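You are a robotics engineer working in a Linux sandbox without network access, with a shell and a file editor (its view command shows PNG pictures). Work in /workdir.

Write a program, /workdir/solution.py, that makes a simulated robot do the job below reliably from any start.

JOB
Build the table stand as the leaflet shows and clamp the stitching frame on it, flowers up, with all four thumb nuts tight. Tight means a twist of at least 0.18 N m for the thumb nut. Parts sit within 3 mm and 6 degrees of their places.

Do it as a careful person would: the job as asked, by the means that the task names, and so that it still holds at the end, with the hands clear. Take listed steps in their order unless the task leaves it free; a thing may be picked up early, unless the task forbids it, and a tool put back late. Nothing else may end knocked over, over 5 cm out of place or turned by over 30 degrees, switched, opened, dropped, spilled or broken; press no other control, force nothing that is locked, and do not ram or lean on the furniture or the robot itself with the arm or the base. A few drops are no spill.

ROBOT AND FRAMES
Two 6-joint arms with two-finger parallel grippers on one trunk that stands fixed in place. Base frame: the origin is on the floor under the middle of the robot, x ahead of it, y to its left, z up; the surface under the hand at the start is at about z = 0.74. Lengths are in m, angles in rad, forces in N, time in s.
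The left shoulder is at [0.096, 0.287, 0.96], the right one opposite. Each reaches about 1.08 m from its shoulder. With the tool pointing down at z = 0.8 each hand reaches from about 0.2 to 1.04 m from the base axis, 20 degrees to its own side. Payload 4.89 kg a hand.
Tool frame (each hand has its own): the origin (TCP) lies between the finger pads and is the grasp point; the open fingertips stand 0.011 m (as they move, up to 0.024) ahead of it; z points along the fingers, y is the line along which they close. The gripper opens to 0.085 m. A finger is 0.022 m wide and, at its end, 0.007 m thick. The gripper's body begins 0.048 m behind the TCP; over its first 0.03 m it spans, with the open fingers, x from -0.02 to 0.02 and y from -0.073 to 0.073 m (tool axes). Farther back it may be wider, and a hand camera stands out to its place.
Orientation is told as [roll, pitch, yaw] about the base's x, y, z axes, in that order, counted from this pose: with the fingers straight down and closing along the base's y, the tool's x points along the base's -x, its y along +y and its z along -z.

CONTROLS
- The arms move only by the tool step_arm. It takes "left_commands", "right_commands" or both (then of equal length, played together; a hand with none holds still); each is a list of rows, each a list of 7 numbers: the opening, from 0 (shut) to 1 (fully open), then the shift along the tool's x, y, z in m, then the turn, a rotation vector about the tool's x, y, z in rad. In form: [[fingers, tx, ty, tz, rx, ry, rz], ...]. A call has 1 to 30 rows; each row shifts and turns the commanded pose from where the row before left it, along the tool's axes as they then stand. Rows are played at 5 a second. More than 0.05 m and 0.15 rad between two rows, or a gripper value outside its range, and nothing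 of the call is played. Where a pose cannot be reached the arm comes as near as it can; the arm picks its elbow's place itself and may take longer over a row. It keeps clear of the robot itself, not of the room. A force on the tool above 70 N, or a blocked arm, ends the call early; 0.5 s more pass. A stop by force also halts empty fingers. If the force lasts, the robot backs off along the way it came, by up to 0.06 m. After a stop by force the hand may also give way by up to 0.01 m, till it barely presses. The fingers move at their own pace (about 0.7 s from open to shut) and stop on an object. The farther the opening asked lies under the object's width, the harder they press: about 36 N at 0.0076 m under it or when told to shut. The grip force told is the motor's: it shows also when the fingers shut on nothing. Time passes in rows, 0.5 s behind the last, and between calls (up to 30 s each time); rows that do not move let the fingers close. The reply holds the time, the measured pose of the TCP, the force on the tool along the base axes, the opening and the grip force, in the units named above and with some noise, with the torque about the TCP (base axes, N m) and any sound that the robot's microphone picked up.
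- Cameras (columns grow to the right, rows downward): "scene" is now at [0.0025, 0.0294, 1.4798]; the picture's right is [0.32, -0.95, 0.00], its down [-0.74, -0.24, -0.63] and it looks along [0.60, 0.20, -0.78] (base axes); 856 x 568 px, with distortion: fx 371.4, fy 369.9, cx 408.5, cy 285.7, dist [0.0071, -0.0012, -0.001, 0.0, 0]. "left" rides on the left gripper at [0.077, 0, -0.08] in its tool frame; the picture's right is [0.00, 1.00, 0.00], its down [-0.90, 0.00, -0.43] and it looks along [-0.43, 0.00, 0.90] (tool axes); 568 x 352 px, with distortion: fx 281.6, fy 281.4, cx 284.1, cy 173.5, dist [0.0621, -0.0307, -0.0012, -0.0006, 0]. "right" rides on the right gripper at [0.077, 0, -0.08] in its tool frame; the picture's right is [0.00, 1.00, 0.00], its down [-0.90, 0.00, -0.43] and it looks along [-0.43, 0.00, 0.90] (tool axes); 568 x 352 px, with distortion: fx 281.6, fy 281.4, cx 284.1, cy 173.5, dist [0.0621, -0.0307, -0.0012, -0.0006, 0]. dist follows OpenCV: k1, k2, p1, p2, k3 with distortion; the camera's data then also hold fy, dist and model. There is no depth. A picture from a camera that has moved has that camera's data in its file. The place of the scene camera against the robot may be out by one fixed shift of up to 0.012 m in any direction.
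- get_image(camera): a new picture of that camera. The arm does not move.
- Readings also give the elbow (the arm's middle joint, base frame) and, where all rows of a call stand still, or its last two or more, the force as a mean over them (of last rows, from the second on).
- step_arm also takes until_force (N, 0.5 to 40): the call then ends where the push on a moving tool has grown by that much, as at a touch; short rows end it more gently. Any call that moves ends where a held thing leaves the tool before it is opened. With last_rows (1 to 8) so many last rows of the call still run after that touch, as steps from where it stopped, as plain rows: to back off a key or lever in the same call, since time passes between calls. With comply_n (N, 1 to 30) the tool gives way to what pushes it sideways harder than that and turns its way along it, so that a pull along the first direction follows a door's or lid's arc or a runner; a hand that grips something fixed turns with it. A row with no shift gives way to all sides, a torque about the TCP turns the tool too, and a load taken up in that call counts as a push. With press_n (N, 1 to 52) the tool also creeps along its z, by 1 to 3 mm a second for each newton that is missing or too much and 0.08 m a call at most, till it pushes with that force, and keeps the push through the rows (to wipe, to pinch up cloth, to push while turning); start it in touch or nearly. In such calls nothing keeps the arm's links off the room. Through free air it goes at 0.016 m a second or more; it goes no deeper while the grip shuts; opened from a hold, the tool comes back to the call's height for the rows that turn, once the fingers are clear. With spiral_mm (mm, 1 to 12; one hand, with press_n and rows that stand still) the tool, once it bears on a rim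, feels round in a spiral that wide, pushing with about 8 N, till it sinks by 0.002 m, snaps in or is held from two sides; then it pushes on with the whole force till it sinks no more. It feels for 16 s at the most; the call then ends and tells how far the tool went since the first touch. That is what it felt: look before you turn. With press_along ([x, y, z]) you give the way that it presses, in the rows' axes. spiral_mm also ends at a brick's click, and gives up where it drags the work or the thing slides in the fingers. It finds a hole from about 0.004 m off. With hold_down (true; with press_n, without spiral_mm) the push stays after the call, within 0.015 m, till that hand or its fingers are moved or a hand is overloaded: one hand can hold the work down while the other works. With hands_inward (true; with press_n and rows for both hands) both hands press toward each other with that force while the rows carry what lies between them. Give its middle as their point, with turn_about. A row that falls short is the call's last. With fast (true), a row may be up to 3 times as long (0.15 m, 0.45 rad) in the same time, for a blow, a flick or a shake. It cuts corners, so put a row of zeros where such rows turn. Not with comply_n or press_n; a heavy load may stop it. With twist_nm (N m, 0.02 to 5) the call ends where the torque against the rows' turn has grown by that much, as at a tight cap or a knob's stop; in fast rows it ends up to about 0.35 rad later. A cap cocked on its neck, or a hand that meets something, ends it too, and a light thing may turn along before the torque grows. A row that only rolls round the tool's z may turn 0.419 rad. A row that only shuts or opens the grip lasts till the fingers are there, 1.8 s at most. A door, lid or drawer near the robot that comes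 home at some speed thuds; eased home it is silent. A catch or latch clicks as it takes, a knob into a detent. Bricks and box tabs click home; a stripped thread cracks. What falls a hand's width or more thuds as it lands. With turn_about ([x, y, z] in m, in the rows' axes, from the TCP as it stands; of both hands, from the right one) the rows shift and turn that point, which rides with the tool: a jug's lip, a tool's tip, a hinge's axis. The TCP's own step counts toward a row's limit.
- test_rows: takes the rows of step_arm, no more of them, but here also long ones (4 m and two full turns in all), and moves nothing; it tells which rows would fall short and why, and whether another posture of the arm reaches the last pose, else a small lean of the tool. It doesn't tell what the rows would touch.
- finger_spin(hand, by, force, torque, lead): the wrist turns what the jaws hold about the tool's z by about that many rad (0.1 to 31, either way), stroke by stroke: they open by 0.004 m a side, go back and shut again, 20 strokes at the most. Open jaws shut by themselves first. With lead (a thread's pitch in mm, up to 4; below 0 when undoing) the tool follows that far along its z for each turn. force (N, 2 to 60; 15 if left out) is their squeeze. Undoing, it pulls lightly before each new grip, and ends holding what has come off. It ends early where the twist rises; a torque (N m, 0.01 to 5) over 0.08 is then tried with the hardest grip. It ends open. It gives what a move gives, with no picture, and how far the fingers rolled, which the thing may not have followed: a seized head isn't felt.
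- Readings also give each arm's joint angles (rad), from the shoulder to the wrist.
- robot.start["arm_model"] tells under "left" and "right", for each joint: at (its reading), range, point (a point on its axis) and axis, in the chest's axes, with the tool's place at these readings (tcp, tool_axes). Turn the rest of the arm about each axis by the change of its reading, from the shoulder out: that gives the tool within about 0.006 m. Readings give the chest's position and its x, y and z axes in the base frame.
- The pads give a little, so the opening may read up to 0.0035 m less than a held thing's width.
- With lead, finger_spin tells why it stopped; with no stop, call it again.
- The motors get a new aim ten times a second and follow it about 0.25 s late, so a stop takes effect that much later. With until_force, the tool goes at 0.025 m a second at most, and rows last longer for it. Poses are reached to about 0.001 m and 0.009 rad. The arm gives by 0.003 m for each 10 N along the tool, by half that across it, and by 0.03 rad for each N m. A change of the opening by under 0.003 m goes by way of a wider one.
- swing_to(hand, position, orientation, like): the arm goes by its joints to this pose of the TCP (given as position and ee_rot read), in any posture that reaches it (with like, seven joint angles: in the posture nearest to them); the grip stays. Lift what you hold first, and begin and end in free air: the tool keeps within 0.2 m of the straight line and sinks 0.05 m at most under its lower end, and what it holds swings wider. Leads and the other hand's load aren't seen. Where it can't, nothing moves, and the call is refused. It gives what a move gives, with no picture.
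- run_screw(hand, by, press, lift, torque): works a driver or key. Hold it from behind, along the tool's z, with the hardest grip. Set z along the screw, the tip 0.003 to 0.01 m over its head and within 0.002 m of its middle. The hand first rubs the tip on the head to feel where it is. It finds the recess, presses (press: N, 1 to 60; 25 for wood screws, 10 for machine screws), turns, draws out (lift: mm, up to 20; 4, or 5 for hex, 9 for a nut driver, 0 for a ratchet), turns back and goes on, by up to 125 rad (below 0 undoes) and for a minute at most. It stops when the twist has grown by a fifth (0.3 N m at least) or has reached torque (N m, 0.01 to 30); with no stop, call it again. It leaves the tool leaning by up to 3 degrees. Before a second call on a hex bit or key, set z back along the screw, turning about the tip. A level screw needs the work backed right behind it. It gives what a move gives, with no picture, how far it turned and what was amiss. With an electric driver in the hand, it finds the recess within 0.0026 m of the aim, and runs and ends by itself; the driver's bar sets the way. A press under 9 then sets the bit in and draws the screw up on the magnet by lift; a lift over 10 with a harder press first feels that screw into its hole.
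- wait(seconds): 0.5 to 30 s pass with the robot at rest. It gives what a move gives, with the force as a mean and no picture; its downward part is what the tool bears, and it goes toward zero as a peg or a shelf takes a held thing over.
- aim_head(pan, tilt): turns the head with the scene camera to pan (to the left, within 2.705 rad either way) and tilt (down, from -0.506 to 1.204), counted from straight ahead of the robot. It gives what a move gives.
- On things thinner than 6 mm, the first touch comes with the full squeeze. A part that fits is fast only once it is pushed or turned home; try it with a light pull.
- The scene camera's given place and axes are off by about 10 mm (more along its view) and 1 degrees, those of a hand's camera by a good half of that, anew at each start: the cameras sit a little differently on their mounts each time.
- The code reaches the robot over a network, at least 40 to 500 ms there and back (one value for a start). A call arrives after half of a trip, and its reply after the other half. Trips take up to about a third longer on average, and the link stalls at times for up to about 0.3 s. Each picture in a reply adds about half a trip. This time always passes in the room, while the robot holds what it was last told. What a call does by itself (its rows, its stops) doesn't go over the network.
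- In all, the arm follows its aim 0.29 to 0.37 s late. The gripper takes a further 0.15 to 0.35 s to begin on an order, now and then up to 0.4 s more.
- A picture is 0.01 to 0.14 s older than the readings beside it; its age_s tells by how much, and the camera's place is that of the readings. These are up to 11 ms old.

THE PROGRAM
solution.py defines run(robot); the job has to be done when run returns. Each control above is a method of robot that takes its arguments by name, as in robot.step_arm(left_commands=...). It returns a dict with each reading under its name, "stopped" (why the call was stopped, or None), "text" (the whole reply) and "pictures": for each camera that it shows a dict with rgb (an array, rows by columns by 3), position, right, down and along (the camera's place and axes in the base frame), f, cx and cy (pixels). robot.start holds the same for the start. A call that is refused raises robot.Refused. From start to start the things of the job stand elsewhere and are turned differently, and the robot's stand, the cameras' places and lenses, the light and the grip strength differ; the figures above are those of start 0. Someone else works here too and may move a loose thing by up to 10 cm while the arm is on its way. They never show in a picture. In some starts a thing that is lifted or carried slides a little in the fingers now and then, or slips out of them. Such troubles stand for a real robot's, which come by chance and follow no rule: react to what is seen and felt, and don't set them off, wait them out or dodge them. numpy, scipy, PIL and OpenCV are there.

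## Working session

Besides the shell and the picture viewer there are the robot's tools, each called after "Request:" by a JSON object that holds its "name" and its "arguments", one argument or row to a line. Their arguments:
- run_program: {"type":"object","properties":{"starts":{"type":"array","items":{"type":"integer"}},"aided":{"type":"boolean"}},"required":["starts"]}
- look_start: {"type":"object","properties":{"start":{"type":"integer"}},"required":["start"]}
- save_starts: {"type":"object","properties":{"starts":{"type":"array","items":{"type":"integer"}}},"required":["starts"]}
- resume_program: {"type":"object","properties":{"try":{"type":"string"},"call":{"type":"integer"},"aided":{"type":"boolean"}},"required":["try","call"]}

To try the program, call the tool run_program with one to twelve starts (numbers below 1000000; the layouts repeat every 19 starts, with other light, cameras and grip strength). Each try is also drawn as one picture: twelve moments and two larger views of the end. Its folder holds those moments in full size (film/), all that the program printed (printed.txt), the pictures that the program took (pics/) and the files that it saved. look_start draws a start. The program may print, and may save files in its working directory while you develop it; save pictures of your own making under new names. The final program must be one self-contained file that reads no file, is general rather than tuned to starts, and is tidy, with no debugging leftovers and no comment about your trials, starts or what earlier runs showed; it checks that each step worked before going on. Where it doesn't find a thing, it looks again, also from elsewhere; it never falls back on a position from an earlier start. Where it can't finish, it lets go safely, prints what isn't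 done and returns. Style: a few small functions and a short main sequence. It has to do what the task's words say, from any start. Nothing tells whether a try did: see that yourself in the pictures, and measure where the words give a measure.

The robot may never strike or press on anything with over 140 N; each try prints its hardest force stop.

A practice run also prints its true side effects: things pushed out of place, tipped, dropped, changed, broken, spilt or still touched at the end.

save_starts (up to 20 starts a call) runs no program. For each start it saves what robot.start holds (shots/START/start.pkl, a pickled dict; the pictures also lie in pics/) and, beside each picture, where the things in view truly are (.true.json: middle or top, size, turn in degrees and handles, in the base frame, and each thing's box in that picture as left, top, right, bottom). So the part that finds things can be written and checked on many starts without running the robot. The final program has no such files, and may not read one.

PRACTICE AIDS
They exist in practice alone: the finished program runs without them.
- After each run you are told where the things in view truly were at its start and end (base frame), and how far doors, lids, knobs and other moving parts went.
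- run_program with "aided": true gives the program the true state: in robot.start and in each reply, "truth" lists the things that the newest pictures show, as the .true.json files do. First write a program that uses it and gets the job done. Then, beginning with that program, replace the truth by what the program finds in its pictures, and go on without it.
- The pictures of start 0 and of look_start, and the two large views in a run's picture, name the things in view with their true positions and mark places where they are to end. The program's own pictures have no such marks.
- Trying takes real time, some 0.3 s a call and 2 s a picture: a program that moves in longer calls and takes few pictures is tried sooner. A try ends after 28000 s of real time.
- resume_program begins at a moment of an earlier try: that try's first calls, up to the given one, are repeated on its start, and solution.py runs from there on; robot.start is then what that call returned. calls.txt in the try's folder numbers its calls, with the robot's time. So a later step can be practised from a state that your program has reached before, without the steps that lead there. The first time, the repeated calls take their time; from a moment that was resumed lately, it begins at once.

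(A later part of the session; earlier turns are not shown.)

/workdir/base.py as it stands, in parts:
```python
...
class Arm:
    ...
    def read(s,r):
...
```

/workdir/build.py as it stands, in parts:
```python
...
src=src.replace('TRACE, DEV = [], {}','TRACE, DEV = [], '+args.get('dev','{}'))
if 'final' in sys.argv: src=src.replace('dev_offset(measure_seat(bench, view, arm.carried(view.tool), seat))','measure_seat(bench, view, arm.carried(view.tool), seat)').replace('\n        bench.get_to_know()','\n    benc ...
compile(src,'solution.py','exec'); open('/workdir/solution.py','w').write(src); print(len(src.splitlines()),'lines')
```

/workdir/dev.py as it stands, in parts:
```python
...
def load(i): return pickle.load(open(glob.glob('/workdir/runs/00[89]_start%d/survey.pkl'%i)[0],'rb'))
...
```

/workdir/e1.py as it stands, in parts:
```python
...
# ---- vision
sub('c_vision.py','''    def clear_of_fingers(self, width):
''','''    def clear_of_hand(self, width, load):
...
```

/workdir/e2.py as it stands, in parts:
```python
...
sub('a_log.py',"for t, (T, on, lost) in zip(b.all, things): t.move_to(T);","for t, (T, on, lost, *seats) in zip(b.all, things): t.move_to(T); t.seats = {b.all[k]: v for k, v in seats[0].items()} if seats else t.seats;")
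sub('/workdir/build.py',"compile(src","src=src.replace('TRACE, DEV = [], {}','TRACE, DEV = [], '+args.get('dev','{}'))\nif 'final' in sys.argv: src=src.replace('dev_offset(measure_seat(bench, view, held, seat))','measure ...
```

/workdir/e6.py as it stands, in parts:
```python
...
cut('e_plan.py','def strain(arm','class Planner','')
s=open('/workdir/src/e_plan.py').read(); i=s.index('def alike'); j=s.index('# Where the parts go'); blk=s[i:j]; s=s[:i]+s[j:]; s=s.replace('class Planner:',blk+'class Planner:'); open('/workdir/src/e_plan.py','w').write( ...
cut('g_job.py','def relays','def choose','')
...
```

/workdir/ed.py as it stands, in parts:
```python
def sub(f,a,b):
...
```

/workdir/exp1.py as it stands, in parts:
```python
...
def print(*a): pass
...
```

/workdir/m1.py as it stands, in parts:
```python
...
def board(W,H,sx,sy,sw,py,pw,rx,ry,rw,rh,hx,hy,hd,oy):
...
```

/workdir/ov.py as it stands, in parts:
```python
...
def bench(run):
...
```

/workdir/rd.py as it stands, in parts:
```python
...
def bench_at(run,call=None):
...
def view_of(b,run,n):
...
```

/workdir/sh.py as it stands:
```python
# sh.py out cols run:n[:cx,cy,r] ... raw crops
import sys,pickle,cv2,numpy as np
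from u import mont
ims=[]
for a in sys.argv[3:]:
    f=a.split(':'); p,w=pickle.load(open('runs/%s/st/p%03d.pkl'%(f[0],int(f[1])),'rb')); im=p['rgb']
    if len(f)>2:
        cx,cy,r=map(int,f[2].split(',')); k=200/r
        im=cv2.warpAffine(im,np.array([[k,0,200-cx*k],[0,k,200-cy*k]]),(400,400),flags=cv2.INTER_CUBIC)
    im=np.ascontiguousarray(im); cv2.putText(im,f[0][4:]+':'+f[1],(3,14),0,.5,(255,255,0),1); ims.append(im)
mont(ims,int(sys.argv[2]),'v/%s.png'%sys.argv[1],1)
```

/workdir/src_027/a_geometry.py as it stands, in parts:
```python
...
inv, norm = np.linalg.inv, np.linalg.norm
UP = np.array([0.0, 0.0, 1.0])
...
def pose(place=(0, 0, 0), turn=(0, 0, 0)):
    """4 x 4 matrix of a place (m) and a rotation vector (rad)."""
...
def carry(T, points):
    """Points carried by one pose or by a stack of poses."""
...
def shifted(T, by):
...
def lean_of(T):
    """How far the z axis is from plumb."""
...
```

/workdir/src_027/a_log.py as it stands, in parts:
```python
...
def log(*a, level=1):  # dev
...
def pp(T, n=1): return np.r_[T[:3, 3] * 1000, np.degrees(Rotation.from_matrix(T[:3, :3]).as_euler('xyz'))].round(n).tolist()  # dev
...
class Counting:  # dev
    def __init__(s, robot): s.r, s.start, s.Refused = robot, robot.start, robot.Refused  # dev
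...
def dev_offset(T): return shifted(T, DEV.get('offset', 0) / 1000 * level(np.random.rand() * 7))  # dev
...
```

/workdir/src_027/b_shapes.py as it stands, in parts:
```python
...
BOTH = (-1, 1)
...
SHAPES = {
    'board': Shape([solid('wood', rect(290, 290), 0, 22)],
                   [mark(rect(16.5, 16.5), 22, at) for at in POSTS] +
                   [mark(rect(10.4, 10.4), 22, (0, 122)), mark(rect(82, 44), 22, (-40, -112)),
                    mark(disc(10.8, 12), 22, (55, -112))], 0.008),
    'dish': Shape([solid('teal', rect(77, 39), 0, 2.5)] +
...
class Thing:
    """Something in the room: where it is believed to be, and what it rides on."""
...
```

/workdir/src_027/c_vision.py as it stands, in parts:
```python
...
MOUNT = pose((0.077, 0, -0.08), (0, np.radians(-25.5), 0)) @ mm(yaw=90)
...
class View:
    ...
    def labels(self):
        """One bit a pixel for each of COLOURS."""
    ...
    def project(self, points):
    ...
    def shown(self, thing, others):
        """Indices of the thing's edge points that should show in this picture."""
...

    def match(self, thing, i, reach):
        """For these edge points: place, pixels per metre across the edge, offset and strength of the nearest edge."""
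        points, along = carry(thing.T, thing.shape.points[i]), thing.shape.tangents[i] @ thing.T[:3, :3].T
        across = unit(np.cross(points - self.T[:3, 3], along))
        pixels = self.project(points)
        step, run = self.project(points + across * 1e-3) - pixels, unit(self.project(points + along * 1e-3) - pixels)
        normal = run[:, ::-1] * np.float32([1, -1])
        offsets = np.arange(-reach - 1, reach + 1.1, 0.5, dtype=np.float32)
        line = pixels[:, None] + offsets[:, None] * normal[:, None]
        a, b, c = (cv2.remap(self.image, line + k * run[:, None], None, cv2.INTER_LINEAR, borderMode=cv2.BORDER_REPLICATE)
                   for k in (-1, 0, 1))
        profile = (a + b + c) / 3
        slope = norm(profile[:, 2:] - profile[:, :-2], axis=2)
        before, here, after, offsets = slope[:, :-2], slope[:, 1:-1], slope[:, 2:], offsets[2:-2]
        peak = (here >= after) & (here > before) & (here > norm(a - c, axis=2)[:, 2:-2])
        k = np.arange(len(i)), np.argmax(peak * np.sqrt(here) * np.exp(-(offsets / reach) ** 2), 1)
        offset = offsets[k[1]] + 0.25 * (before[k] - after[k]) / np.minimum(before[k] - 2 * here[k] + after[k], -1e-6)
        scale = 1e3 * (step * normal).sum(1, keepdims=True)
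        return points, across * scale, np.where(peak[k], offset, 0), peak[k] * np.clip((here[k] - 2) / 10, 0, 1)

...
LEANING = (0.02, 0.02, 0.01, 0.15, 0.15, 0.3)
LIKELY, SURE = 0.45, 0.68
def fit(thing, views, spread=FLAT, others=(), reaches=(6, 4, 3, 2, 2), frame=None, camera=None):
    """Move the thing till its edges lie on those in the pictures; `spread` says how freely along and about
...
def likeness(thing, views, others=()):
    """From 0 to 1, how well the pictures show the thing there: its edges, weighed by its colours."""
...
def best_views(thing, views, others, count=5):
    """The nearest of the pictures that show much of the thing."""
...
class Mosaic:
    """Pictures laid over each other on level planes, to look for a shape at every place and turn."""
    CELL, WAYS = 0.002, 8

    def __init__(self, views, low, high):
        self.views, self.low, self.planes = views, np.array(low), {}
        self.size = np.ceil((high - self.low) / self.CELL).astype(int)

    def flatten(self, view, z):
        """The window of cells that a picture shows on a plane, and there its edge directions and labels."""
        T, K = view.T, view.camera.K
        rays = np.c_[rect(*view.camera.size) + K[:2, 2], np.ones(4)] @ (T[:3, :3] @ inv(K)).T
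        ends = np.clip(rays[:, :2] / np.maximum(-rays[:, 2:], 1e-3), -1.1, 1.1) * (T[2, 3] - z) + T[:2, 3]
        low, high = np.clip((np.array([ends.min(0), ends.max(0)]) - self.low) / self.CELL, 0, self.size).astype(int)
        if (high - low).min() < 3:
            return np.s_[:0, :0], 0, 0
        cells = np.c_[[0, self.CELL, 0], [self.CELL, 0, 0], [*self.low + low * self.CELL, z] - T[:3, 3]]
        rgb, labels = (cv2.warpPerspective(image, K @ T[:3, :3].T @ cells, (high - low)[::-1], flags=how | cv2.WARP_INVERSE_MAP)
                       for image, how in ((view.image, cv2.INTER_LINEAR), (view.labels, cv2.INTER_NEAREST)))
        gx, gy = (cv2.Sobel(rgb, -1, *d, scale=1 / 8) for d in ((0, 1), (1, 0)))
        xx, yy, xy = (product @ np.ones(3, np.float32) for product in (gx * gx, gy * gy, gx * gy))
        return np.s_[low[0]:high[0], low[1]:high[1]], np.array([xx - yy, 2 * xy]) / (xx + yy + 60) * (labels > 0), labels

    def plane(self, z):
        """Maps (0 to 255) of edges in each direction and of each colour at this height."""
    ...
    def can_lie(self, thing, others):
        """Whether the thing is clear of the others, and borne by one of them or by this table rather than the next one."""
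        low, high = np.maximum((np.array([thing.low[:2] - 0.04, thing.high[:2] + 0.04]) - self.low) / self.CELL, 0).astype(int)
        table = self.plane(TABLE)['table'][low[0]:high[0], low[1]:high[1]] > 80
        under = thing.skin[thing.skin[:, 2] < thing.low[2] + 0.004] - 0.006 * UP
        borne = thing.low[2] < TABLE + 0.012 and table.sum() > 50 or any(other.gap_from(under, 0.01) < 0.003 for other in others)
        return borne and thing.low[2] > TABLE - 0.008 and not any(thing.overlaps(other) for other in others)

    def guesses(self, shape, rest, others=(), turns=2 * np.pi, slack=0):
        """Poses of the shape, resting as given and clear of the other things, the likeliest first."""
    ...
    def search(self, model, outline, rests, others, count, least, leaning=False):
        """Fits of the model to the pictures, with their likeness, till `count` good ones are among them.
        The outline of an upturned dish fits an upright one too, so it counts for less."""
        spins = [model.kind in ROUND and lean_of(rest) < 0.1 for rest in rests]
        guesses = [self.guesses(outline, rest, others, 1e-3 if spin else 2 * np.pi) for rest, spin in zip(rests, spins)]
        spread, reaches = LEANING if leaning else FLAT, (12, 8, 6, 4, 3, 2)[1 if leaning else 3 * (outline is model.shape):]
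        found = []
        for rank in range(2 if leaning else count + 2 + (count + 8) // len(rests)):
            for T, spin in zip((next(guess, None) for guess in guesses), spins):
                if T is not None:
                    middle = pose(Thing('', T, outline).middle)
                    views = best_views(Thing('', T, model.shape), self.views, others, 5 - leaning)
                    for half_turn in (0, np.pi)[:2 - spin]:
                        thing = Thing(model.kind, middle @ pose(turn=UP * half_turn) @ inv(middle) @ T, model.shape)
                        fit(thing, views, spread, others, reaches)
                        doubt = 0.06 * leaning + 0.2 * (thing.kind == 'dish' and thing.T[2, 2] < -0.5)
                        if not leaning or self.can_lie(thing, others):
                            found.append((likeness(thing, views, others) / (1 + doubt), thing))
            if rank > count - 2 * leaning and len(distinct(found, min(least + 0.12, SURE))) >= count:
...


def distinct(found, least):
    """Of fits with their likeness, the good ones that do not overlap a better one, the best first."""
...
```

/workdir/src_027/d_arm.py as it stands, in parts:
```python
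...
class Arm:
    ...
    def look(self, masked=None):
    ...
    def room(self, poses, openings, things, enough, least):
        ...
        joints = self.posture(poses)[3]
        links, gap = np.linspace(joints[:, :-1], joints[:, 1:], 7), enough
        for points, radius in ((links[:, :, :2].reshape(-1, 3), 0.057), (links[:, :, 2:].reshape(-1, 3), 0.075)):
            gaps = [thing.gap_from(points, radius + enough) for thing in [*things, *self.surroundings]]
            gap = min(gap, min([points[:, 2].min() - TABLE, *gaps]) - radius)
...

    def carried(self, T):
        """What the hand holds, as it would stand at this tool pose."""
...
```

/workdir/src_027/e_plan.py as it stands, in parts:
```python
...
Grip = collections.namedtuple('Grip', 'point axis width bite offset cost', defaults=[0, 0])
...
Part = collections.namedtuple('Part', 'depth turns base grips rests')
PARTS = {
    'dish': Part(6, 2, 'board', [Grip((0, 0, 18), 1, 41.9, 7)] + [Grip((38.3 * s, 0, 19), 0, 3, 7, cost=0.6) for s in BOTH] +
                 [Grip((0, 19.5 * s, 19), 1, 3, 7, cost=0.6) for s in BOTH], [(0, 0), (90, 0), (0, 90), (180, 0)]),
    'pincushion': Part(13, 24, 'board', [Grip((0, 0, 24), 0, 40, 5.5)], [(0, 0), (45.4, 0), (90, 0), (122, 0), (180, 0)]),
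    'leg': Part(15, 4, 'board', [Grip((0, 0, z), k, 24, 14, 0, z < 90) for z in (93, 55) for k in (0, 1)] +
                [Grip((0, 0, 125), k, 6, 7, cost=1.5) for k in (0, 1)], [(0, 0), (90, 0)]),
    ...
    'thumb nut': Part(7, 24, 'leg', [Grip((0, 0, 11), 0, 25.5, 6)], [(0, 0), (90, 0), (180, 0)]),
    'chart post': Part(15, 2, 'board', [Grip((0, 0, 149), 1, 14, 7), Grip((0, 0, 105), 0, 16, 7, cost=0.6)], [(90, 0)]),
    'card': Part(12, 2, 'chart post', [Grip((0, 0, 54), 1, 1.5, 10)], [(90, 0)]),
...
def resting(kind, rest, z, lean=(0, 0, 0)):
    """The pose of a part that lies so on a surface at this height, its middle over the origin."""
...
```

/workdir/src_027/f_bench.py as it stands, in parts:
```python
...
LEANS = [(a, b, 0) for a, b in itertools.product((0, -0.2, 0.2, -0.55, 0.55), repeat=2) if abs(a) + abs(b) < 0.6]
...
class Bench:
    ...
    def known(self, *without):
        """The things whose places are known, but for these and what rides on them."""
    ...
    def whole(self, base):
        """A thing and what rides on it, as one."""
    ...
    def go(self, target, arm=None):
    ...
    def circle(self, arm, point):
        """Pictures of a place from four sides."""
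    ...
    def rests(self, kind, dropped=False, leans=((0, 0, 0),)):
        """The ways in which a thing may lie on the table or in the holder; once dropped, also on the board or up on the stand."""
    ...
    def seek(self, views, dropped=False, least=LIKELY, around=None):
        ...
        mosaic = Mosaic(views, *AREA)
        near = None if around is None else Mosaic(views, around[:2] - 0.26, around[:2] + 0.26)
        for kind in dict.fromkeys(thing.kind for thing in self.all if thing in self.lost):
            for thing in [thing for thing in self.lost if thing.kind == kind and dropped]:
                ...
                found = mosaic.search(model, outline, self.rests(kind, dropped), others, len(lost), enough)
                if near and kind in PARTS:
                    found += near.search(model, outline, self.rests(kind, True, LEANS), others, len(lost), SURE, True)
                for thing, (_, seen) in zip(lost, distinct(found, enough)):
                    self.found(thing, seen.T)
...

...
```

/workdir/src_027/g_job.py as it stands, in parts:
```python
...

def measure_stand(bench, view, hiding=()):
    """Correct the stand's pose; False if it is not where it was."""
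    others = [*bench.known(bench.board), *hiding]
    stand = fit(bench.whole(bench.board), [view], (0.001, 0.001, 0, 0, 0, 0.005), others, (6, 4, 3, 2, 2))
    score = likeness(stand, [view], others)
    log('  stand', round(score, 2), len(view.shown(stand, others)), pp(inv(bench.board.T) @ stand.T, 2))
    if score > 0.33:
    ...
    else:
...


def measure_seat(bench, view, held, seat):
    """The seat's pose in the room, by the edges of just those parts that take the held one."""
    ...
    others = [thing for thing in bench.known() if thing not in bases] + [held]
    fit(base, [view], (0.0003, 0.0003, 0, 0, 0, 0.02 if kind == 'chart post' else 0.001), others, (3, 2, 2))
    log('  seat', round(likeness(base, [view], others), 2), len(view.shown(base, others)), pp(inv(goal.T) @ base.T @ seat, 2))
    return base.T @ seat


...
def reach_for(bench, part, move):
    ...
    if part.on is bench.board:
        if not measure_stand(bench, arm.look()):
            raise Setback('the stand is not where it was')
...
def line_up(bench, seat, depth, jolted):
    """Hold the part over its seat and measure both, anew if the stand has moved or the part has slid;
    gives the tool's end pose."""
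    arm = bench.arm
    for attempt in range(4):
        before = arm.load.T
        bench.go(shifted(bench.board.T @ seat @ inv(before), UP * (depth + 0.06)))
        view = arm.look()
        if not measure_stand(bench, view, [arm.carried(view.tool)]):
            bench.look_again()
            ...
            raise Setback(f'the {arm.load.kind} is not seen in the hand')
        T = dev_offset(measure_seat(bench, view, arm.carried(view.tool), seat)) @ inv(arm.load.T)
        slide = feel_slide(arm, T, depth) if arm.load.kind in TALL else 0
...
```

```bash
cd /workdir && cat > p1.py <<'EOF'
from ed import *
g='src/g_job.py'
sub(g,'''def measure_stand(bench, view, hiding=()):''','''def measure_stand(bench, views, hiding=()):''')
sub(g,'''    stand = fit(bench.whole(bench.board), [view], (0.001, 0.001, 0, 0, 0, 0.005), others, (6, 4, 3, 2, 2))
    score = likeness(stand, [view], others)
    log('  stand', round(score, 2), len(view.shown(stand, others)),''','''    stand = fit(bench.whole(bench.board), views, (0.001, 0.001, 0, 0, 0, 0.005), others, (6, 4, 3, 2, 2))
    score = likeness(stand, views, others)
    log('  stand', round(score, 2), [len(view.shown(stand, others)) for view in views],''')
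sub(g,'def measure_seat(bench, view, held, seat):','def measure_seat(bench, views, held, seat):')
sub(g,'''    fit(base, [view], (0.0003''','''    fit(base, views, (0.0003''')
sub(g,'''round(likeness(base, [view], others), 2), len(view.shown(base, others)),''','''round(likeness(base, views, others), 2), [len(view.shown(base, others)) for view in views],''')
sub(g,'measure_stand(bench, arm.look())','measure_stand(bench, [arm.look()])')
sub(g,'''    gives the tool's end pose."""
    arm = bench.arm
    for attempt in range(4):
        before = arm.load.T
        bench.go(shifted(bench.board.T @ seat @ inv(before), UP * (depth + 0.06)))
        view = arm.look()
        if not measure_stand(bench, view, [arm.carried(view.tool)]):''','''    gives the tool's end pose. If the camera will look past the seat there, it is shown the seat beforehand."""
    arm = bench.arm
    for attempt in range(4):
        before, goal = arm.load.T, bench.board.T @ seat
        over = shifted(goal @ inv(before), UP * (depth + 0.06))
        views = bench.circle(arm, goal[:3, 3]) if lean_of(over @ MOUNT) > 1 else []
        bench.go(over)
        views.append(view := arm.look())
        if not measure_stand(bench, views, [arm.carried(view.tool)]):''')
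sub(g,'dev_offset(measure_seat(bench, view, arm.carried(view.tool), seat))','dev_offset(measure_seat(bench, views, arm.carried(view.tool), seat))')
sub('build.py',"'dev_offset(measure_seat(bench, view, arm.carried(view.tool), seat))','measure_seat(bench, view, arm.carried(view.tool), seat)'","'dev_offset(measure_seat(bench, views, arm.carried(view.tool), seat))','measure_seat(bench, views, arm.carried(view.tool), seat)'")
sub('src/e_plan.py','''    'chart post': Part(15, 2, 'board', [Grip((0, 0, 149), 1, 14, 7), Grip((0, 0, 105), 0, 16, 7, cost=0.6)], [(90, 0)]),''',
'''    'chart post': Part(15, 2, 'board', [Grip((0, 0, 149), 1, 14, 7)] + [Grip((0, 0, 105), k, 16, 7, cost=0.6) for k in (0, 1)],
                       [(90, 0), (0, 72)]),''')
sub('src/d_arm.py','''        links, gap = np.linspace(joints[:, :-1], joints[:, 1:], 7), enough
''','''        links, gap, things = np.linspace(joints[:, :-1], joints[:, 1:], 7), enough, [*things, *self.surroundings]
''')
sub('src/d_arm.py','for thing in [*things, *self.surroundings]]','for thing in things]')
EOF
python p1.py && python build.py && cat dev.py ov.py sh.py | head -70; for n in 408 409 410; do echo $n; awk '/DROP/{f=1} f' runs/027_start$n/log.txt | grep ' pic \|DROP\|====\|TRUTH' | cut -c1-50 | awk '{printf "%s | ", $0}' | tr -s ' ' | cut -c1-1100; echo; done
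```

```text
408
DROP chart post [712.5, 131.9, 986.7, -179.7, 6.2, | pic 43 call 144 | pic 44 call 146 | pic 45 call 148 | pic 46 call 150 | pic 47 call 153 | pic 48 call 155 | pic 49 call 157 | pic 50 call 159 | pic 51 call 161 | pic 52 call 163 | pic 53 call 166 | pic 54 call 168 | pic 55 call 170 | pic 56 call 172 | pic 57 call 174 | pic 58 call 176 | TRUTH 1000 {'name': 'chart post', 'centre': [0.725 | ==== call 177 cpu 264 real 1342 | pic 59 call 182 | pic 60 call 184 | pic 61 call 186 | pic 62 call 188 | pic 63 call 191 | pic 64 call 193 | pic 65 call 195 | pic 66 call 197 | pic 67 call 199 | pic 68 call 201 | pic 69 call 204 | pic 70 call 206 | pic 71 call 208 | pic 72 call 210 | pic 73 call 212 | pic 74 call 214 | TRUTH 1000 {'name': 'chart post', 'centre': [0.725 | ==== call 215 cpu 304 real 1482 | pic 75 call 220 | pic 76 call 222 | pic 77 call 224 | pic 78 call 226 | pic 79 call 229 | pic 80 call 231 | pic 81 call 233 | pic 82 call 235 | pic 83 call 237 | pic 84 call 239 | pic 85 call 242 | pic 86 call 244 | pic 87 call 246 | pic 88 call 248 | pic 89 call 250 | pic 90 call 252 | TRUTH 100

409
DROP chart post [788.8, 74.7, 985.1, 180.0, 6.2, 8 | pic 22 call 55 | pic 23 call 57 | pic 24 call 59 | pic 25 call 61 | ==== call 62 cpu 37 real 267 | pic 26 call 64 | DROP chart post [794.5, 161.4, 987.5, 179.8, 6.0, | pic 27 call 74 | pic 28 call 76 | pic 29 call 78 | pic 30 call 80 | pic 31 call 83 | pic 32 call 85 | pic 33 call 87 | pic 34 call 89 | pic 35 call 91 | pic 36 call 93 | pic 37 call 96 | pic 38 call 98 | pic 39 call 100 | pic 40 call 102 | pic 41 call 104 | pic 42 call 106 | TRUTH 1000 {'name': 'chart post', 'centre': [0.788 | ==== call 107 cpu 98 real 591 | pic 43 call 112 | pic 44 call 114 | pic 45 call 116 | pic 46 call 118 | pic 47 call 121 | pic 48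 call 123 | pic 49 call 125 | pic 50 call 127 | pic 51 call 129 | pic 52 call 131 | pic 53 call 134 | pic 54 call 136 | pic 55 call 138 | pic 56 call 140 | pic 57 call 142 | pic 58 call 144 | TRUTH 1000 {'name': 'chart post', 'centre': [0.788 | ==== call 145 cpu 137 real 835 | pic 59 call 150 | pic 60 call 152 | pic 61 call 154 | pic 62 call 156 | pic 63 call 159 | pic 64 call 161 | pic 65 call 163 | pic 66 call 165 | 

410
DROP chart post [641.5, 121.9, 985.8, 179.8, 4.1, | pic 22 call 55 | pic 23 call 57 | pic 24 call 59 | pic 25 call 61 | pic 26 call 64 | pic 27 call 66 | pic 28 call 68 | pic 29 call 70 | pic 30 call 72 | pic 31 call 74 | pic 32 call 77 | pic 33 call 79 | pic 34 call 81 | pic 35 call 83 | pic 36 call 85 | pic 37 call 87 | TRUTH 1000 {'name': 'chart post', 'centre': [0.679 | ==== call 88 cpu 88 real 538 | pic 38 call 93 | pic 39 call 95 | pic 40 call 97 | pic 41 call 99 | pic 42 call 102 | pic 43 call 104 | pic 44 call 106 | pic 45 call 108 | pic 46 call 110 | pic 47 call 112 | pic 48 call 115 | pic 49 call 117 | pic 50 call 119 | pic 51 call 121 | pic 52 call 123 | pic 53 call 125 | TRUTH 1000 {'name': 'chart post', 'centre': [0.679 | ==== call 126 cpu 133 real 805 | pic 54 call 131 | pic 55 call 133 | pic 56 call 135 | pic 57 call 137 | pic 58 call 140 | pic 59 call 142 | pic 60 call 144 | pic 61 call 146 | pic 62 call 148 | pic 63 call 150 | pic 64 call 153 | pic 65 call 155 | pic 66 call 157 | pic 67 call 159 | pic 68 call 161 | pic 69 call 163 | TRUTH 1000 {'name': 'chart post', 
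Traceback (most recent call last):
  File "/workdir/p1.py", line 29, in <module>
    sub('build.py',"'dev_offset(measure_seat(bench, view, arm.carried(view.tool), seat))','measure_seat(bench, view, arm.carried(view.tool), seat)'","'dev_offset(measure_seat(bench, views, arm.carried(view.tool), seat))','measure_seat(bench, views, arm.carried(view.tool), seat)'")
    ~~~^^^^^^^^^^^^^^^^^^^^^^^^^^^^^^^^^^^^^^^^^^^^^^^^^^^^^^^^^^^^^^^^^^^^^^^^^^^^^^^^^^^^^^^^^^^^^^^^^^^^^^^^^^^^^^^^^^^^^^^^^^^^^^^^^^^^^^^^^^^^^^^^^^^^^^^^^^^^^^^^^^^^^^^^^^^^^^^^^^^^^^^^^^^^^^^^^^^^^^^^^^^^^^^^^^^^^^^^^^^^^^^^^^^^^^^^^^^^^^^^^^^^^^^^^^^^^^^^^^^^^^^^^^^^^^^^^^
  File "/workdir/ed.py", line 3, in sub
    s=open(f).read(); assert s.count(a)==1,(f,a,s.count(a)); open(f,'w').write(s.replace(a,b))
      ~~~~^^^
FileNotFoundError: [Errno 2] No such file or directory: '/workdir/src/build.py'
```

```bash
cd /workdir && cat ed.py; sed -i 's/measure_seat(bench, view, arm/measure_seat(bench, views, arm/g' build.py; python - <<'EOF'
s=open('p1.py').read(); s='from ed import *\n'+s[s.index("sub('src/e_plan.py'"):]; exec(s)
EOF
python build.py && diff -r src src_027 | grep -c '^[<>]'; export OMP_NUM_THREADS=1 OPENBLAS_NUM_THREADS=1; (python t36.py 027_start408 177 43 58 712 132 2>&1 | cut -c1-260) & (python t36.py 027_start409 107 27 42 794 161 2>&1 | cut -c1-260 > /tmp/o2); wait; cat /tmp/o2; python t36.py 027_start410 88 22 37 641 122 2>&1 | cut -c1-260
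```

```text
def sub(f,a,b):
    f='/workdir/src/'+f+'.py'*(f[-3:]!='.py') if '/' not in f else f
    s=open(f).read(); assert s.count(a)==1,(f,a,s.count(a)); open(f,'w').write(s.replace(a,b))
def cut(f,a,b,new):
    f='/workdir/src/'+f+'.py'*(f[-3:]!='.py'); s=open(f).read(); i=s.index(a); j=s.index(b,i) if b else len(s); open(f,'w').write(s[:i]+new+s[j:])
1775 lines
37
lost ['chart post']
  recall chart post post rack 0.15 [-0.5, 2.1, 10.2, 2.7, 1.5, 5.8]
  recall chart post board 0.12 [0, 0.4, 16.2, 3.2, 4.2, -0.3]
  search chart post 4 4 [(0.71, [728, -13, 766, 0, 72, 93.0]), (0.37, [640, 13, 766, 0, 72, -89.0])]
lost [] 2
lost [] 2 [('chart post', [728.0, -13.0, 766.0, 0.0, 72.0, 93.0], array([725.,  62., 791.]))]
==== call 408 cpu 3 real 1797941313
lost ['chart post']
  recall chart post post rack 0.18 [-0.9, 2.2, 3.4, 9, 2.4, -11.9]
  recall chart post board 0.22 [-2.6, -11, -2.7, -4.3, 2.3, -1.2]
  search chart post 4 4 [(0.32, [855, 242, 745, 0, 72, 93.0])]
lost ['chart post'] 2
  recall chart post post rack 0.16 [-0.2, -2.1, 19.4, 4.9, 0.8, 0.1]
  recall chart post board 0.22 [-2.8, -14.1, -2, -5.4, 2, -1.2]
  search chart post 4 4 [(0.39, [695, -356, 747, 90, 0, 91.0]), (0.37, [473, 512, 769, 90, 0, 166.0])]
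lost ['chart post'] 6
  recall chart post post rack 0.16 [-0.2, -2.1, 19.4, 4.9, 0.8, 0.1]
  recall chart post board 0.23 [-8, 1.6, 17.4, 10.2, 45.5, 1.1]
  search chart post 4 4 [(0.39, [695, -356, 747, 90, 0, 91.0]), (0.37, [473, 512, 769, 90, 0, 166.0])]
  search chart post 52 1 [(0.45, [789, 17, 754, 16, 67, 108.0]), (0.39, [839, 246, 774, -62, 59, 28.0])]
lost ['chart post'] 19 []
==== call 409 cpu 19 real 1797941329
lost ['chart post']
  recall chart post post rack 0.11 [3.3, 3.4, -0, 6, -4.3, -2.9]
  recall chart post board 0.15 [3.5, 3.6, 1.5, 3.8, -2, -0.1]
  search chart post 4 4 []
lost ['chart post'] 2
  recall chart post post rack 0.17 [2.1, 3.2, 0.2, 5.6, -1.8, -0.1]
  recall chart post board 0.26 [3.3, 1.8, 3.1, -0.3, -0.6, -2.0]
  search chart post 4 4 [(0.43, [367, 604, 766, -0, 72, -81.0]), (0.4, [659, -354, 747, 90, 0, -90.0])]
lost ['chart post'] 5
  recall chart post post rack 0.28 [-2.1, 1.7, 10.5, 17.1, 44.6, 12.7]
  recall chart post board 0.26 [3.3, 1.8, 3.1, -0.3, -0.6, -2.0]
  search chart post 4 4 [(0.43, [367, 604, 766, -0, 72, -81.0]), (0.4, [659, -354, 747, 90, 0, -90.0])]
  search chart post 52 1 [(0.38, [912, 332, 773, 96, 7, -85.0]), (0.34, [697, 179, 815, 110, 2, -13.0])]
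lost ['chart post'] 19 [('board', [585.0, 203.0, 739.0, 0.0, 0.0, -0.0], array([585., 203., 750.]))]
==== call 410 cpu 19 real 1797941348
```

```bash
cd /workdir && python sh.py a 4 027_start409:27 027_start409:28 027_start409:29 027_start409:30 027_start410:22 027_start410:23 027_start410:24 027_start410:25 && python -c "
from PIL import Image; print(Image.open('v/a.png').size)"
```

```text
(2272, 704)
```

View /workdir/v/a.png

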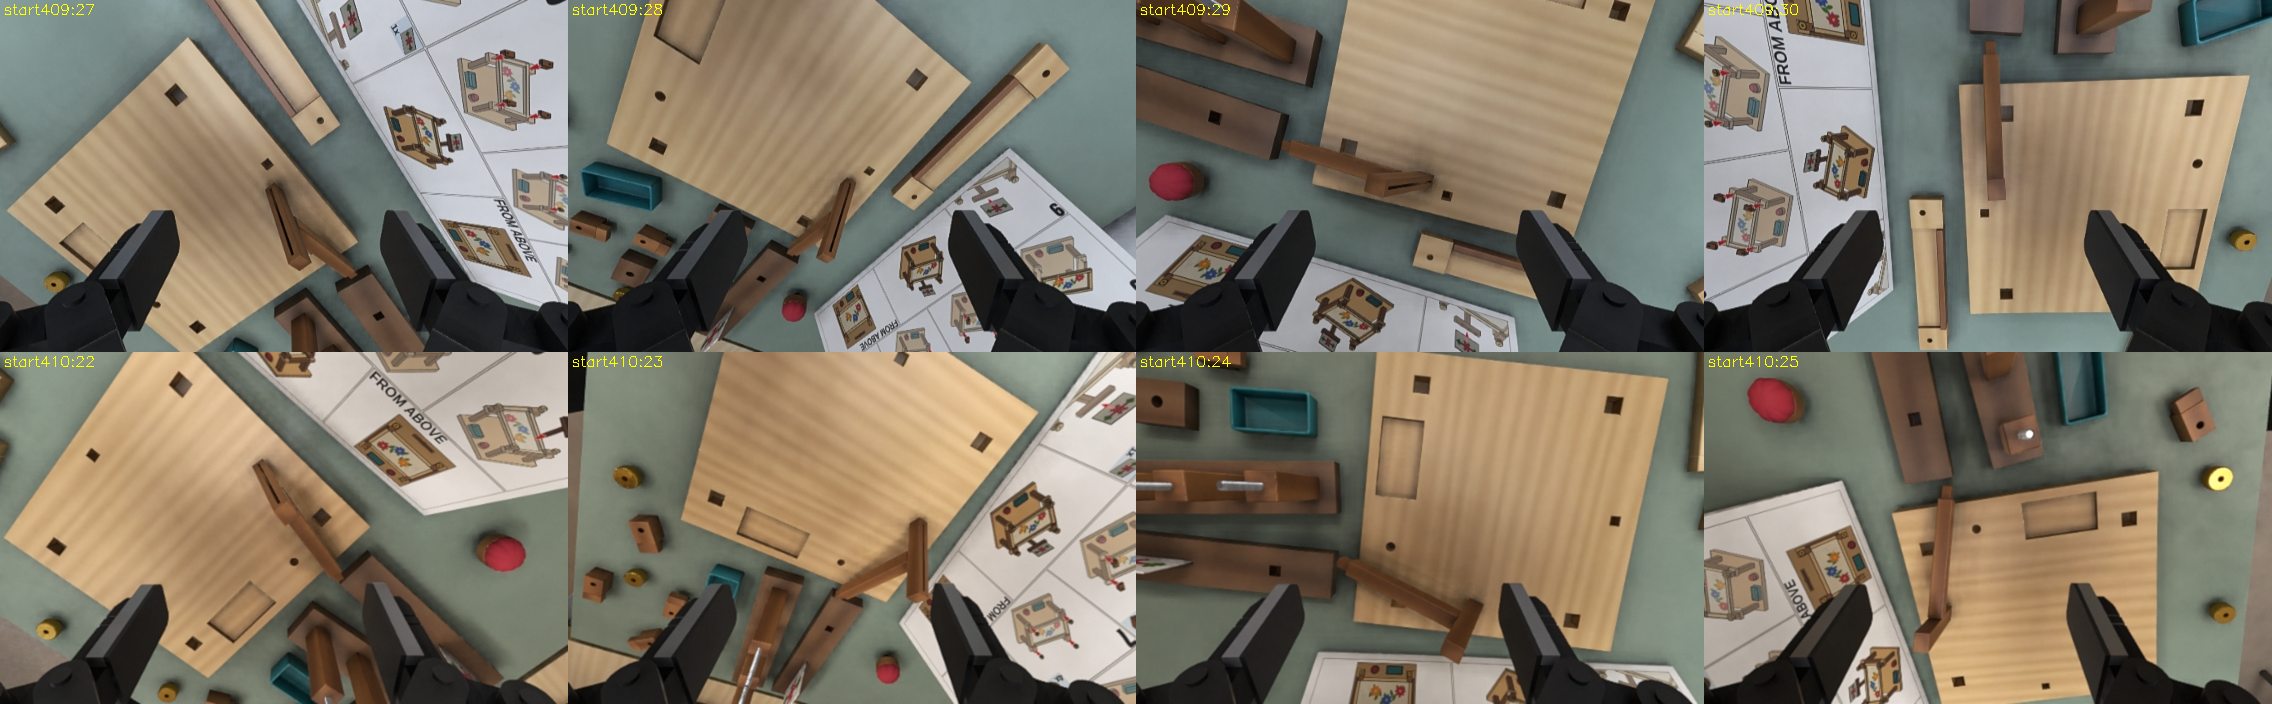

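```bash
cd /workdir && cat > t38.py <<'EOF'
from ov import *
import dev
dev.log=lambda *a,**k:None
for run,call,a,z,c,pitch in (('027_start409',107,27,42,(788,90,785),67),('027_start410',88,22,37,(679,107,789),70)):
    b=bench_at('runs/'+run,call); views=[view_of(b,'runs/'+run,n) for n in range(a,z+1)]; c=np.array(c)/1000
    for name,vs in (('all',views),('near',views[:4])):
        M=Mosaic(vs,c[:2]-.26,c[:2]+.26); others=b.known()
        for p in (pitch,pitch+4,pitch+8,pitch-4):
          row=[]
          for dz in (0,.005,-.005,.01):
            R=resting('chart post',(0,p),0); R=shifted(R,UP*(c[2]+dz-Thing('chart post',R).middle[2]))
            g=list(itertools.islice(M.guesses(SHAPES['chart post'],R,others),20)); d=[norm((Thing('chart post',T).middle-c)[:2]) for T in g]
            k=next((k for k,x in enumerate(d) if x<.02),None)
            s=None
            if k is not None:
                th=Thing('chart post',g[k]); bv=best_views(th,vs,others,4); fit(th,bv,LEANING,others,(8,6,4,3,2)); s=round(likeness(th,bv,others),2)
            row.append((k,s))
          print(run,name,p,row,flush=True)
EOF
export OMP_NUM_THREADS=1 OPENBLAS_NUM_THREADS=1; time python t38.py
```

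```text
027_start409 all 67 [(0, 0.79), (None, None), (0, 0.79), (None, None)]
027_start409 all 71 [(5, 0.79), (8, 0.79), (6, 0.79), (6, 0.79)]
027_start409 all 75 [(16, 0.51), (6, 0.79), (11, 0.62), (5, 0.77)]
027_start409 all 63 [(0, 0.79), (2, 0.79), (3, 0.79), (8, 0.24)]
027_start409 near 67 [(1, 0.79), (None, None), (1, 0.79), (None, None)]
027_start409 near 71 [(1, 0.79), (9, 0.79), (3, 0.23), (7, 0.79)]
027_start409 near 75 [(10, 0.79), (10, 0.79), (5, 0.62), (9, 0.29)]
027_start409 near 63 [(2, 0.79), (4, 0.79), (3, 0.79), (None, None)]
027_start410 all 70 [(None, None), (None, None), (10, 0.16), (None, None)]
027_start410 all 74 [(None, None), (None, None), (None, None), (None, None)]
027_start410 all 78 [(None, None), (None, None), (None, None), (None, None)]
027_start410 all 66 [(None, None), (None, None), (None, None), (None, None)]
027_start410 near 70 [(None, None), (None, None), (3, 0.39), (15, 0.19)]
027_start410 near 74 [(None, None), (12, 0.18), (None, None), (None, None)]
027_start410 near 78 [(None, None), (None, None), (None, None), (None, None)]
027_start410 near 66 [(None, None), (None, None), (None, None), (None, None)]
real	0m8.287s
user	0m7.960s
sys	0m0.287s
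```

```bash
cd /workdir && python - <<'EOF'
from ed import *
sub('c_vision','thing.skin[:, 2] < thing.low[2] + 0.004]','thing.skin[:, 2] < thing.low[2] + 0.012]')
sub('c_vision','for rank in range(2 if leaning else count + 2 + (count + 8) // len(rests)):','for rank in range(2 + 250 // len(rests) if leaning else count + 2 + (count + 8) // len(rests)):')
EOF
python build.py; export OMP_NUM_THREADS=1 OPENBLAS_NUM_THREADS=1; python t38.py | grep 410 &  python t36.py 027_start409 107 27 42 794 161 2>&1 | cut -c1-260 | tail -4; wait; python t36.py 027_start410 88 22 37 641 122 2>&1 | cut -c1-260 | tail -4
```

```text
1775 lines
027_start410 all 70 [(None, None), (None, None), (12, 0.16), (None, None)]
027_start410 all 74 [(None, None), (None, None), (None, None), (None, None)]
027_start410 all 78 [(None, None), (None, None), (None, None), (None, None)]
027_start410 all 66 [(12, 0.78), (None, None), (None, None), (None, None)]
027_start410 near 70 [(None, None), (None, None), (6, 0.39), (15, 0.19)]
027_start410 near 74 [(None, None), (18, 0.18), (None, None), (None, None)]
027_start410 near 78 [(None, None), (None, None), (None, None), (None, None)]
027_start410 near 66 [(5, 0.78), (None, None), (None, None), (None, None)]
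  search chart post 4 4 [(0.39, [695, -356, 747, 90, 0, 91.0]), (0.37, [473, 512, 769, 90, 0, 166.0])]
  search chart post 52 2 [(0.75, [790, 17, 754, -0, 67, 92.0]), (0.39, [839, 246, 774, -62, 59, 28.0])]
lost [] 23 [('chart post', [790.0, 17.0, 754.0, -0.0, 67.0, 92.0], array([788.,  89., 785.]))]
==== call 409 cpu 24 real 1797941423
  search chart post 4 4 [(0.43, [367, 604, 766, -0, 72, -81.0]), (0.4, [659, -354, 747, 90, 0, -90.0])]
  search chart post 52 5 [(0.4, [657, 20, 757, 20, 69, 97.0]), (0.39, [722, 331, 817, -103, 81, 76.0])]
lost ['chart post'] 30 [('board', [585.0, 203.0, 739.0, 0.0, 0.0, -0.0], array([585., 203., 750.]))]
==== call 410 cpu 30 real 1797941453
```

```bash
cd /workdir && cat > t39.py <<'EOF'
from ov import *
import dev
dev.log=lambda *a,**k:None
run,call,a,z,c='027_start410',88,22,37,np.array((679,107,789))/1000
b=bench_at('runs/'+run,call); vs=[view_of(b,'runs/'+run,n) for n in range(a,z+1)]
M=Mosaic(vs,c[:2]-.26,c[:2]+.26); others=b.known()
R=resting('chart post',(0,66),0); R=shifted(R,UP*(c[2]-Thing('chart post',R).middle[2]))
g=[T for T in itertools.islice(M.guesses(SHAPES['chart post'],R,others),20) if norm((Thing('chart post',T).middle-c)[:2])<.02]
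th=Thing('chart post',g[0]); bv=best_views(th,vs,others,4); fit(th,bv,LEANING,others,(8,6,4,3,2)); print(pp(th.T),th.middle,th.low,M.can_lie(th,others),likeness(th,bv,others))
R=resting('chart post',(0,70),0); R=shifted(R,UP*(c[2]-Thing('chart post',R).middle[2]))
M.can_lie=lambda *a:True
for T in itertools.islice(M.guesses(SHAPES['chart post'],R,others),25):
    t=Thing('chart post',T); print(pp(T,0),(t.middle*1000).round(),Mosaic.can_lie(M,t,others))
ims=[]
for zz in (.762,.78,.798,.834):
    P=M.plane(np.round(zz/.006)*.006); ims.append(np.dstack([P[0],P[4],P['wood']//3]))
cv2.imwrite('v/a.png',cv2.resize(np.hstack(ims),None,fx=1.8,fy=1.8))
EOF
export OMP_NUM_THREADS=1 OPENBLAS_NUM_THREADS=1; python t39.py
```

```text
[661.2, 36.9, 761.8, 12.7, 69.7, 89.4] [0.68 0.11 0.79] [0.66 0.03 0.76] True 0.7827439958287269
[828.0, 244.0, 762.0, 0.0, 70.0, -100.0] [815. 171. 789.] False
[708.0, 12.0, 762.0, 0.0, 70.0, -100.0] [695. -61. 789.] True
[730.0, 289.0, 762.0, 0.0, 70.0, -92.0] [727. 215. 789.] True
[761.0, 265.0, 762.0, -0.0, 70.0, -89.0] [763. 191. 789.] False
[797.0, 63.0, 762.0, -0.0, 70.0, 79.0] [811. 135. 789.] False
[652.0, 8.0, 762.0, -0.0, 70.0, -81.0] [663. -65. 789.] True
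[828.0, 57.0, 762.0, 0.0, 70.0, 90.0] [827. 131. 789.] False
[701.0, 103.0, 762.0, -0.0, 70.0, 79.0] [715. 175. 789.] True
[723.0, 73.0, 762.0, 0.0, 70.0, 87.0] [727. 147. 789.] True
[633.0, 335.0, 762.0, 0.0, 70.0, 177.0] [559. 339. 789.] True
[612.0, 323.0, 762.0, 0.0, 70.0, 173.0] [539. 331. 789.] True
[756.0, 224.0, 762.0, -0.0, 70.0, -85.0] [763. 151. 789.] False
[726.0, 206.0, 762.0, 0.0, 70.0, 83.0] [735. 279. 789.] True
[841.0, 154.0, 762.0, 0.0, 70.0, 98.0] [831. 227. 789.] False
[829.0, 333.0, 762.0, -0.0, 70.0, -89.0] [831. 259. 789.] False
[721.0, 331.0, 762.0, 0.0, 70.0, 177.0] [647. 335. 789.] True
[796.0, 292.0, 762.0, -0.0, 70.0, -81.0] [807. 219. 789.] False
[843.0, 316.0, 762.0, 0.0, 70.0, -96.0] [835. 243. 789.] False
[804.0, 328.0, 762.0, -0.0, 70.0, -81.0] [815. 255. 789.] False
[824.0, -63.0, 762.0, 0.0, 70.0, 90.0] [823.  11. 789.] True
[560.0, 4.0, 762.0, -0.0, 70.0, -81.0] [571. -69. 789.] True
[701.0, 11.0, 762.0, -0.0, 70.0, 79.0] [715.  83. 789.] True
[448.0, 141.0, 762.0, 0.0, 70.0, 90.0] [447. 215. 789.] True
[612.0, 8.0, 762.0, 0.0, 70.0, -100.0] [599. -65. 789.] False
[928.0, 189.0, 762.0, 0.0, 70.0, 90.0] [927. 263. 789.] False
```

View /workdir/v/a.png

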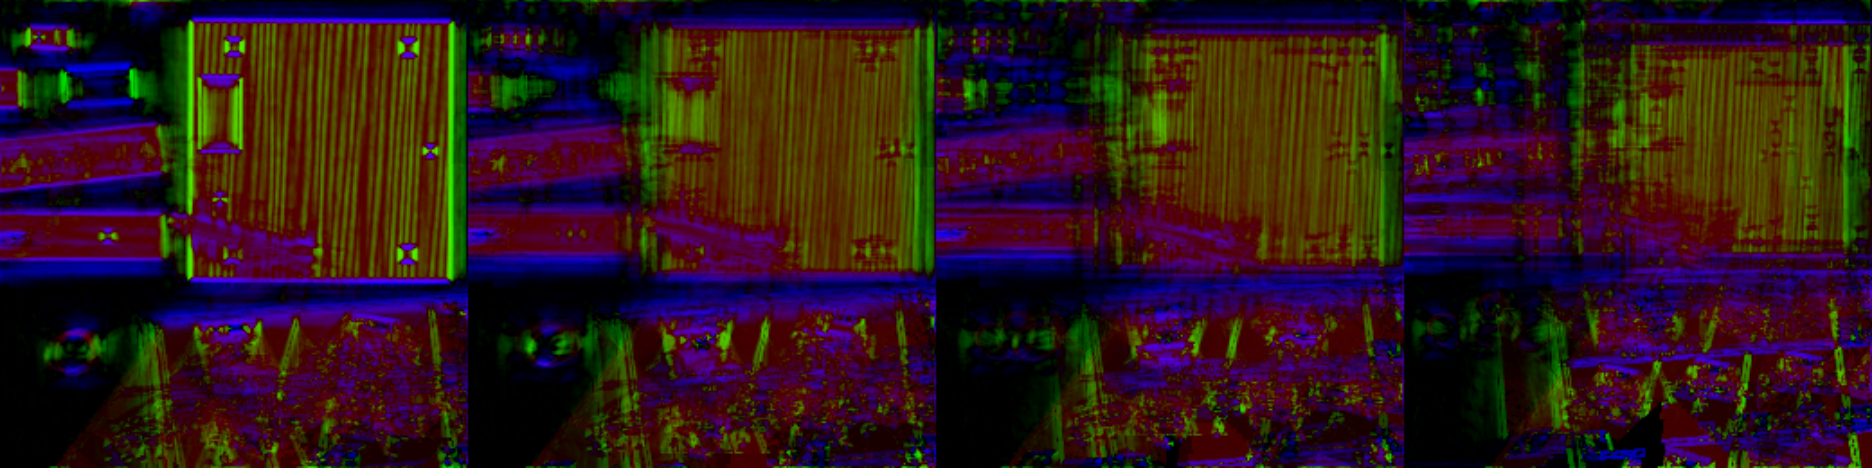

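```bash
cd /workdir && python - <<'EOF'
from ed import *
sub('c_vision','''    """Pictures laid over each other on level planes, to look for a shape at every place and turn."""''','''    """Pictures laid over each other on level planes, to look for a shape at every place and turn.
    An edge counts half where its squared contrast is `faint`."""''')
sub('c_vision','''    def __init__(self, views, low, high):
        self.views, self.low, self.planes = views, np.array(low), {}''','''    def __init__(self, views, low, high, faint=60):
        self.views, self.low, self.faint, self.planes = views, np.array(low), faint, {}''')
sub('c_vision','(xx + yy + 60)','(xx + yy + self.faint)')
sub('f_bench','''        near = None if around is None else Mosaic(views, around[:2] - 0.26, around[:2] + 0.26)
''','''        nears = [Mosaic(views, around[:2] - 0.26, around[:2] + 0.26, faint) for faint in (500, 60) if around is not None]
''')
sub('f_bench','''                if near and kind in PARTS:
                    found += near.search(model, outline, self.rests(kind, True, LEANS), others, len(lost), SURE, True)
''','''                for near in nears:
                    if kind in PARTS and len(distinct(found, SURE)) < len(lost):
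                        found += near.search(model, outline, self.rests(kind, True, LEANS), others, len(lost), SURE, True)
''')
EOF
python build.py; export OMP_NUM_THREADS=1 OPENBLAS_NUM_THREADS=1; sed -i 's/c\[:2\]+.26); others/c[:2]+.26,500); others/' t38.py; python t38.py | grep all &  python t36.py 027_start409 107 27 42 794 161 2>&1 | cut -c1-260 | tail -4; wait; python t36.py 027_start410 88 22 37 641 122 2>&1 | cut -c1-260 | tail -4
```

```text
1777 lines
027_start409 all 67 [(8, 0.79), (9, 0.79), (8, 0.79), (11, 0.81)]
027_start409 all 71 [(9, 0.46), (14, 0.47), (9, 0.79), (9, 0.79)]
027_start409 all 75 [(18, 0.79), (11, 0.79), (13, 0.62), (9, 0.77)]
027_start409 all 63 [(7, 0.79), (13, 0.79), (10, 0.79), (14, 0.79)]
027_start410 all 70 [(12, 0.78), (None, None), (11, 0.78), (None, None)]
027_start410 all 74 [(None, None), (None, None), (13, 0.78), (None, None)]
027_start410 all 78 [(None, None), (None, None), (None, None), (None, None)]
027_start410 all 66 [(6, 0.78), (14, 0.78), (None, None), (None, None)]
  search chart post 52 5 [(0.43, [578, 177, 796, -24, 81, 67.0]), (0.38, [598, 183, 766, 65, 63, 164.0])]
  search chart post 52 2 [(0.75, [790, 17, 754, -0, 67, 92.0]), (0.39, [839, 246, 774, -62, 59, 28.0])]
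lost [] 39 [('chart post', [790.0, 17.0, 754.0, -0.0, 67.0, 92.0], array([788.,  89., 785.]))]
==== call 409 cpu 39 real 1797941520
  search chart post 52 5 [(0.39, [722, 331, 817, -103, 81, 76.0]), (0.37, [774, 188, 754, 89, 10, -175.0])]
  search chart post 52 5 [(0.4, [657, 20, 757, 20, 69, 97.0]), (0.39, [722, 331, 817, -103, 81, 76.0])]
lost ['chart post'] 46 [('board', [585.0, 203.0, 739.0, 0.0, 0.0, -0.0], array([585., 203., 750.]))]
==== call 410 cpu 46 real 1797941566
```

```bash
cd /workdir && python - <<'EOF'
from ed import *
sub('c_vision','''    An edge counts half where its squared contrast is `faint`."""''','''    Where the things that are known are given, their edges are left out, and so are faint ones like the wood's grain."""''')
sub('c_vision','''    def __init__(self, views, low, high, faint=60):
        self.views, self.low, self.faint, self.planes = views, np.array(low), faint, {}
''','''    def __init__(self, views, low, high, known=()):
        self.views, self.low, self.faint, self.planes = views, np.array(low), 300 if known else 60, {}
        self.labels = {view: view.labels | view.outlines(known) for view in views}
''')
sub('c_vision','(view.labels, cv2.INTER_NEAREST)))','(self.labels[view], cv2.INTER_NEAREST)))')
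sub('c_vision','''        return np.s_[low[0]:high[0], low[1]:high[1]], np.array([xx - yy, 2 * xy]) / (xx + yy + self.faint) * (labels > 0), labels''',
'''        edges = np.array([xx - yy, 2 * xy]) / (xx + yy + self.faint) * ((labels > 0) & (labels < 128))
        return np.s_[low[0]:high[0], low[1]:high[1]], edges, labels''')
sub('c_vision','''    def match(self, thing, i, reach):''','''    def outlines(self, things):
        """A mask with the top bit set along the edges of these things."""
        mask = np.zeros_like(self.labels)
        for thing in things:
            i = self.shown(thing, things)
            points, half = thing.shape.points[i], 0.003 * thing.shape.tangents[i]
            ends = np.stack([self.project(carry(thing.T, points + side * half)) for side in BOTH], 1)
            cv2.polylines(mask, list(np.round(ends).astype(np.int32)), False, 128, 4)
        return mask

    def match(self, thing, i, reach):''')
sub('f_bench','''around[:2] + 0.26, faint) for faint in (500, 60) if around is not None]''','''around[:2] + 0.26, known) for known in (self.known(), ()) if around is not None]''')
EOF
python build.py; export OMP_NUM_THREADS=1 OPENBLAS_NUM_THREADS=1; sed -i 's/c\[:2\]+.26,500); others/c[:2]+.26,b.known()); others/' t38.py; python t38.py | grep all &  python t36.py 027_start409 107 27 42 794 161 2>&1 | cut -c1-260 | tail -4; wait; python t36.py 027_start410 88 22 37 641 122 2>&1 | cut -c1-260 | tail -4
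```

```text
1789 lines
027_start409 all 67 [(2, 0.79), (1, 0.79), (0, 0.79), (1, 0.57)]
027_start409 all 71 [(3, 0.79), (6, 0.79), (2, 0.79), (2, 0.79)]
027_start409 all 75 [(2, 0.42), (3, 0.79), (3, 0.62), (3, 0.79)]
027_start409 all 63 [(1, 0.79), (4, 0.79), (1, 0.79), (2, 0.58)]
027_start410 all 70 [(4, 0.78), (10, 0.78), (1, 0.78), (12, 0.26)]
027_start410 all 74 [(6, 0.78), (5, 0.78), (6, 0.78), (None, None)]
027_start410 all 78 [(None, None), (0, 0.79), (None, None), (None, None)]
027_start410 all 66 [(3, 0.78), (4, 0.78), (None, None), (6, 0.78)]
  search chart post 4 4 [(0.39, [695, -356, 747, 90, 0, 91.0]), (0.37, [473, 512, 769, 90, 0, 166.0])]
  search chart post 52 3 [(0.75, [790, 17, 754, -0, 67, 92.0])]
lost [] 24 [('chart post', [790.0, 17.0, 754.0, -0.0, 67.0, 92.0], array([788.,  89., 785.]))]
==== call 409 cpu 24 real 1797941612
  search chart post 4 4 [(0.43, [367, 604, 766, -0, 72, -81.0]), (0.4, [659, -354, 747, 90, 0, -90.0])]
  search chart post 52 2 [(0.74, [661, 37, 762, 13, 70, 90.0]), (0.38, [912, 332, 773, 96, 7, -85.0])]
lost [] 21 [('board', [585.0, 203.0, 739.0, 0.0, 0.0, -0.0], array([585., 203., 750.])), ('chart post', [661.0, 37.0, 762.0, 13.0, 70.0, 90.0], array([679., 109., 789.]))]
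==== call 410 cpu 21 real 1797941633
```

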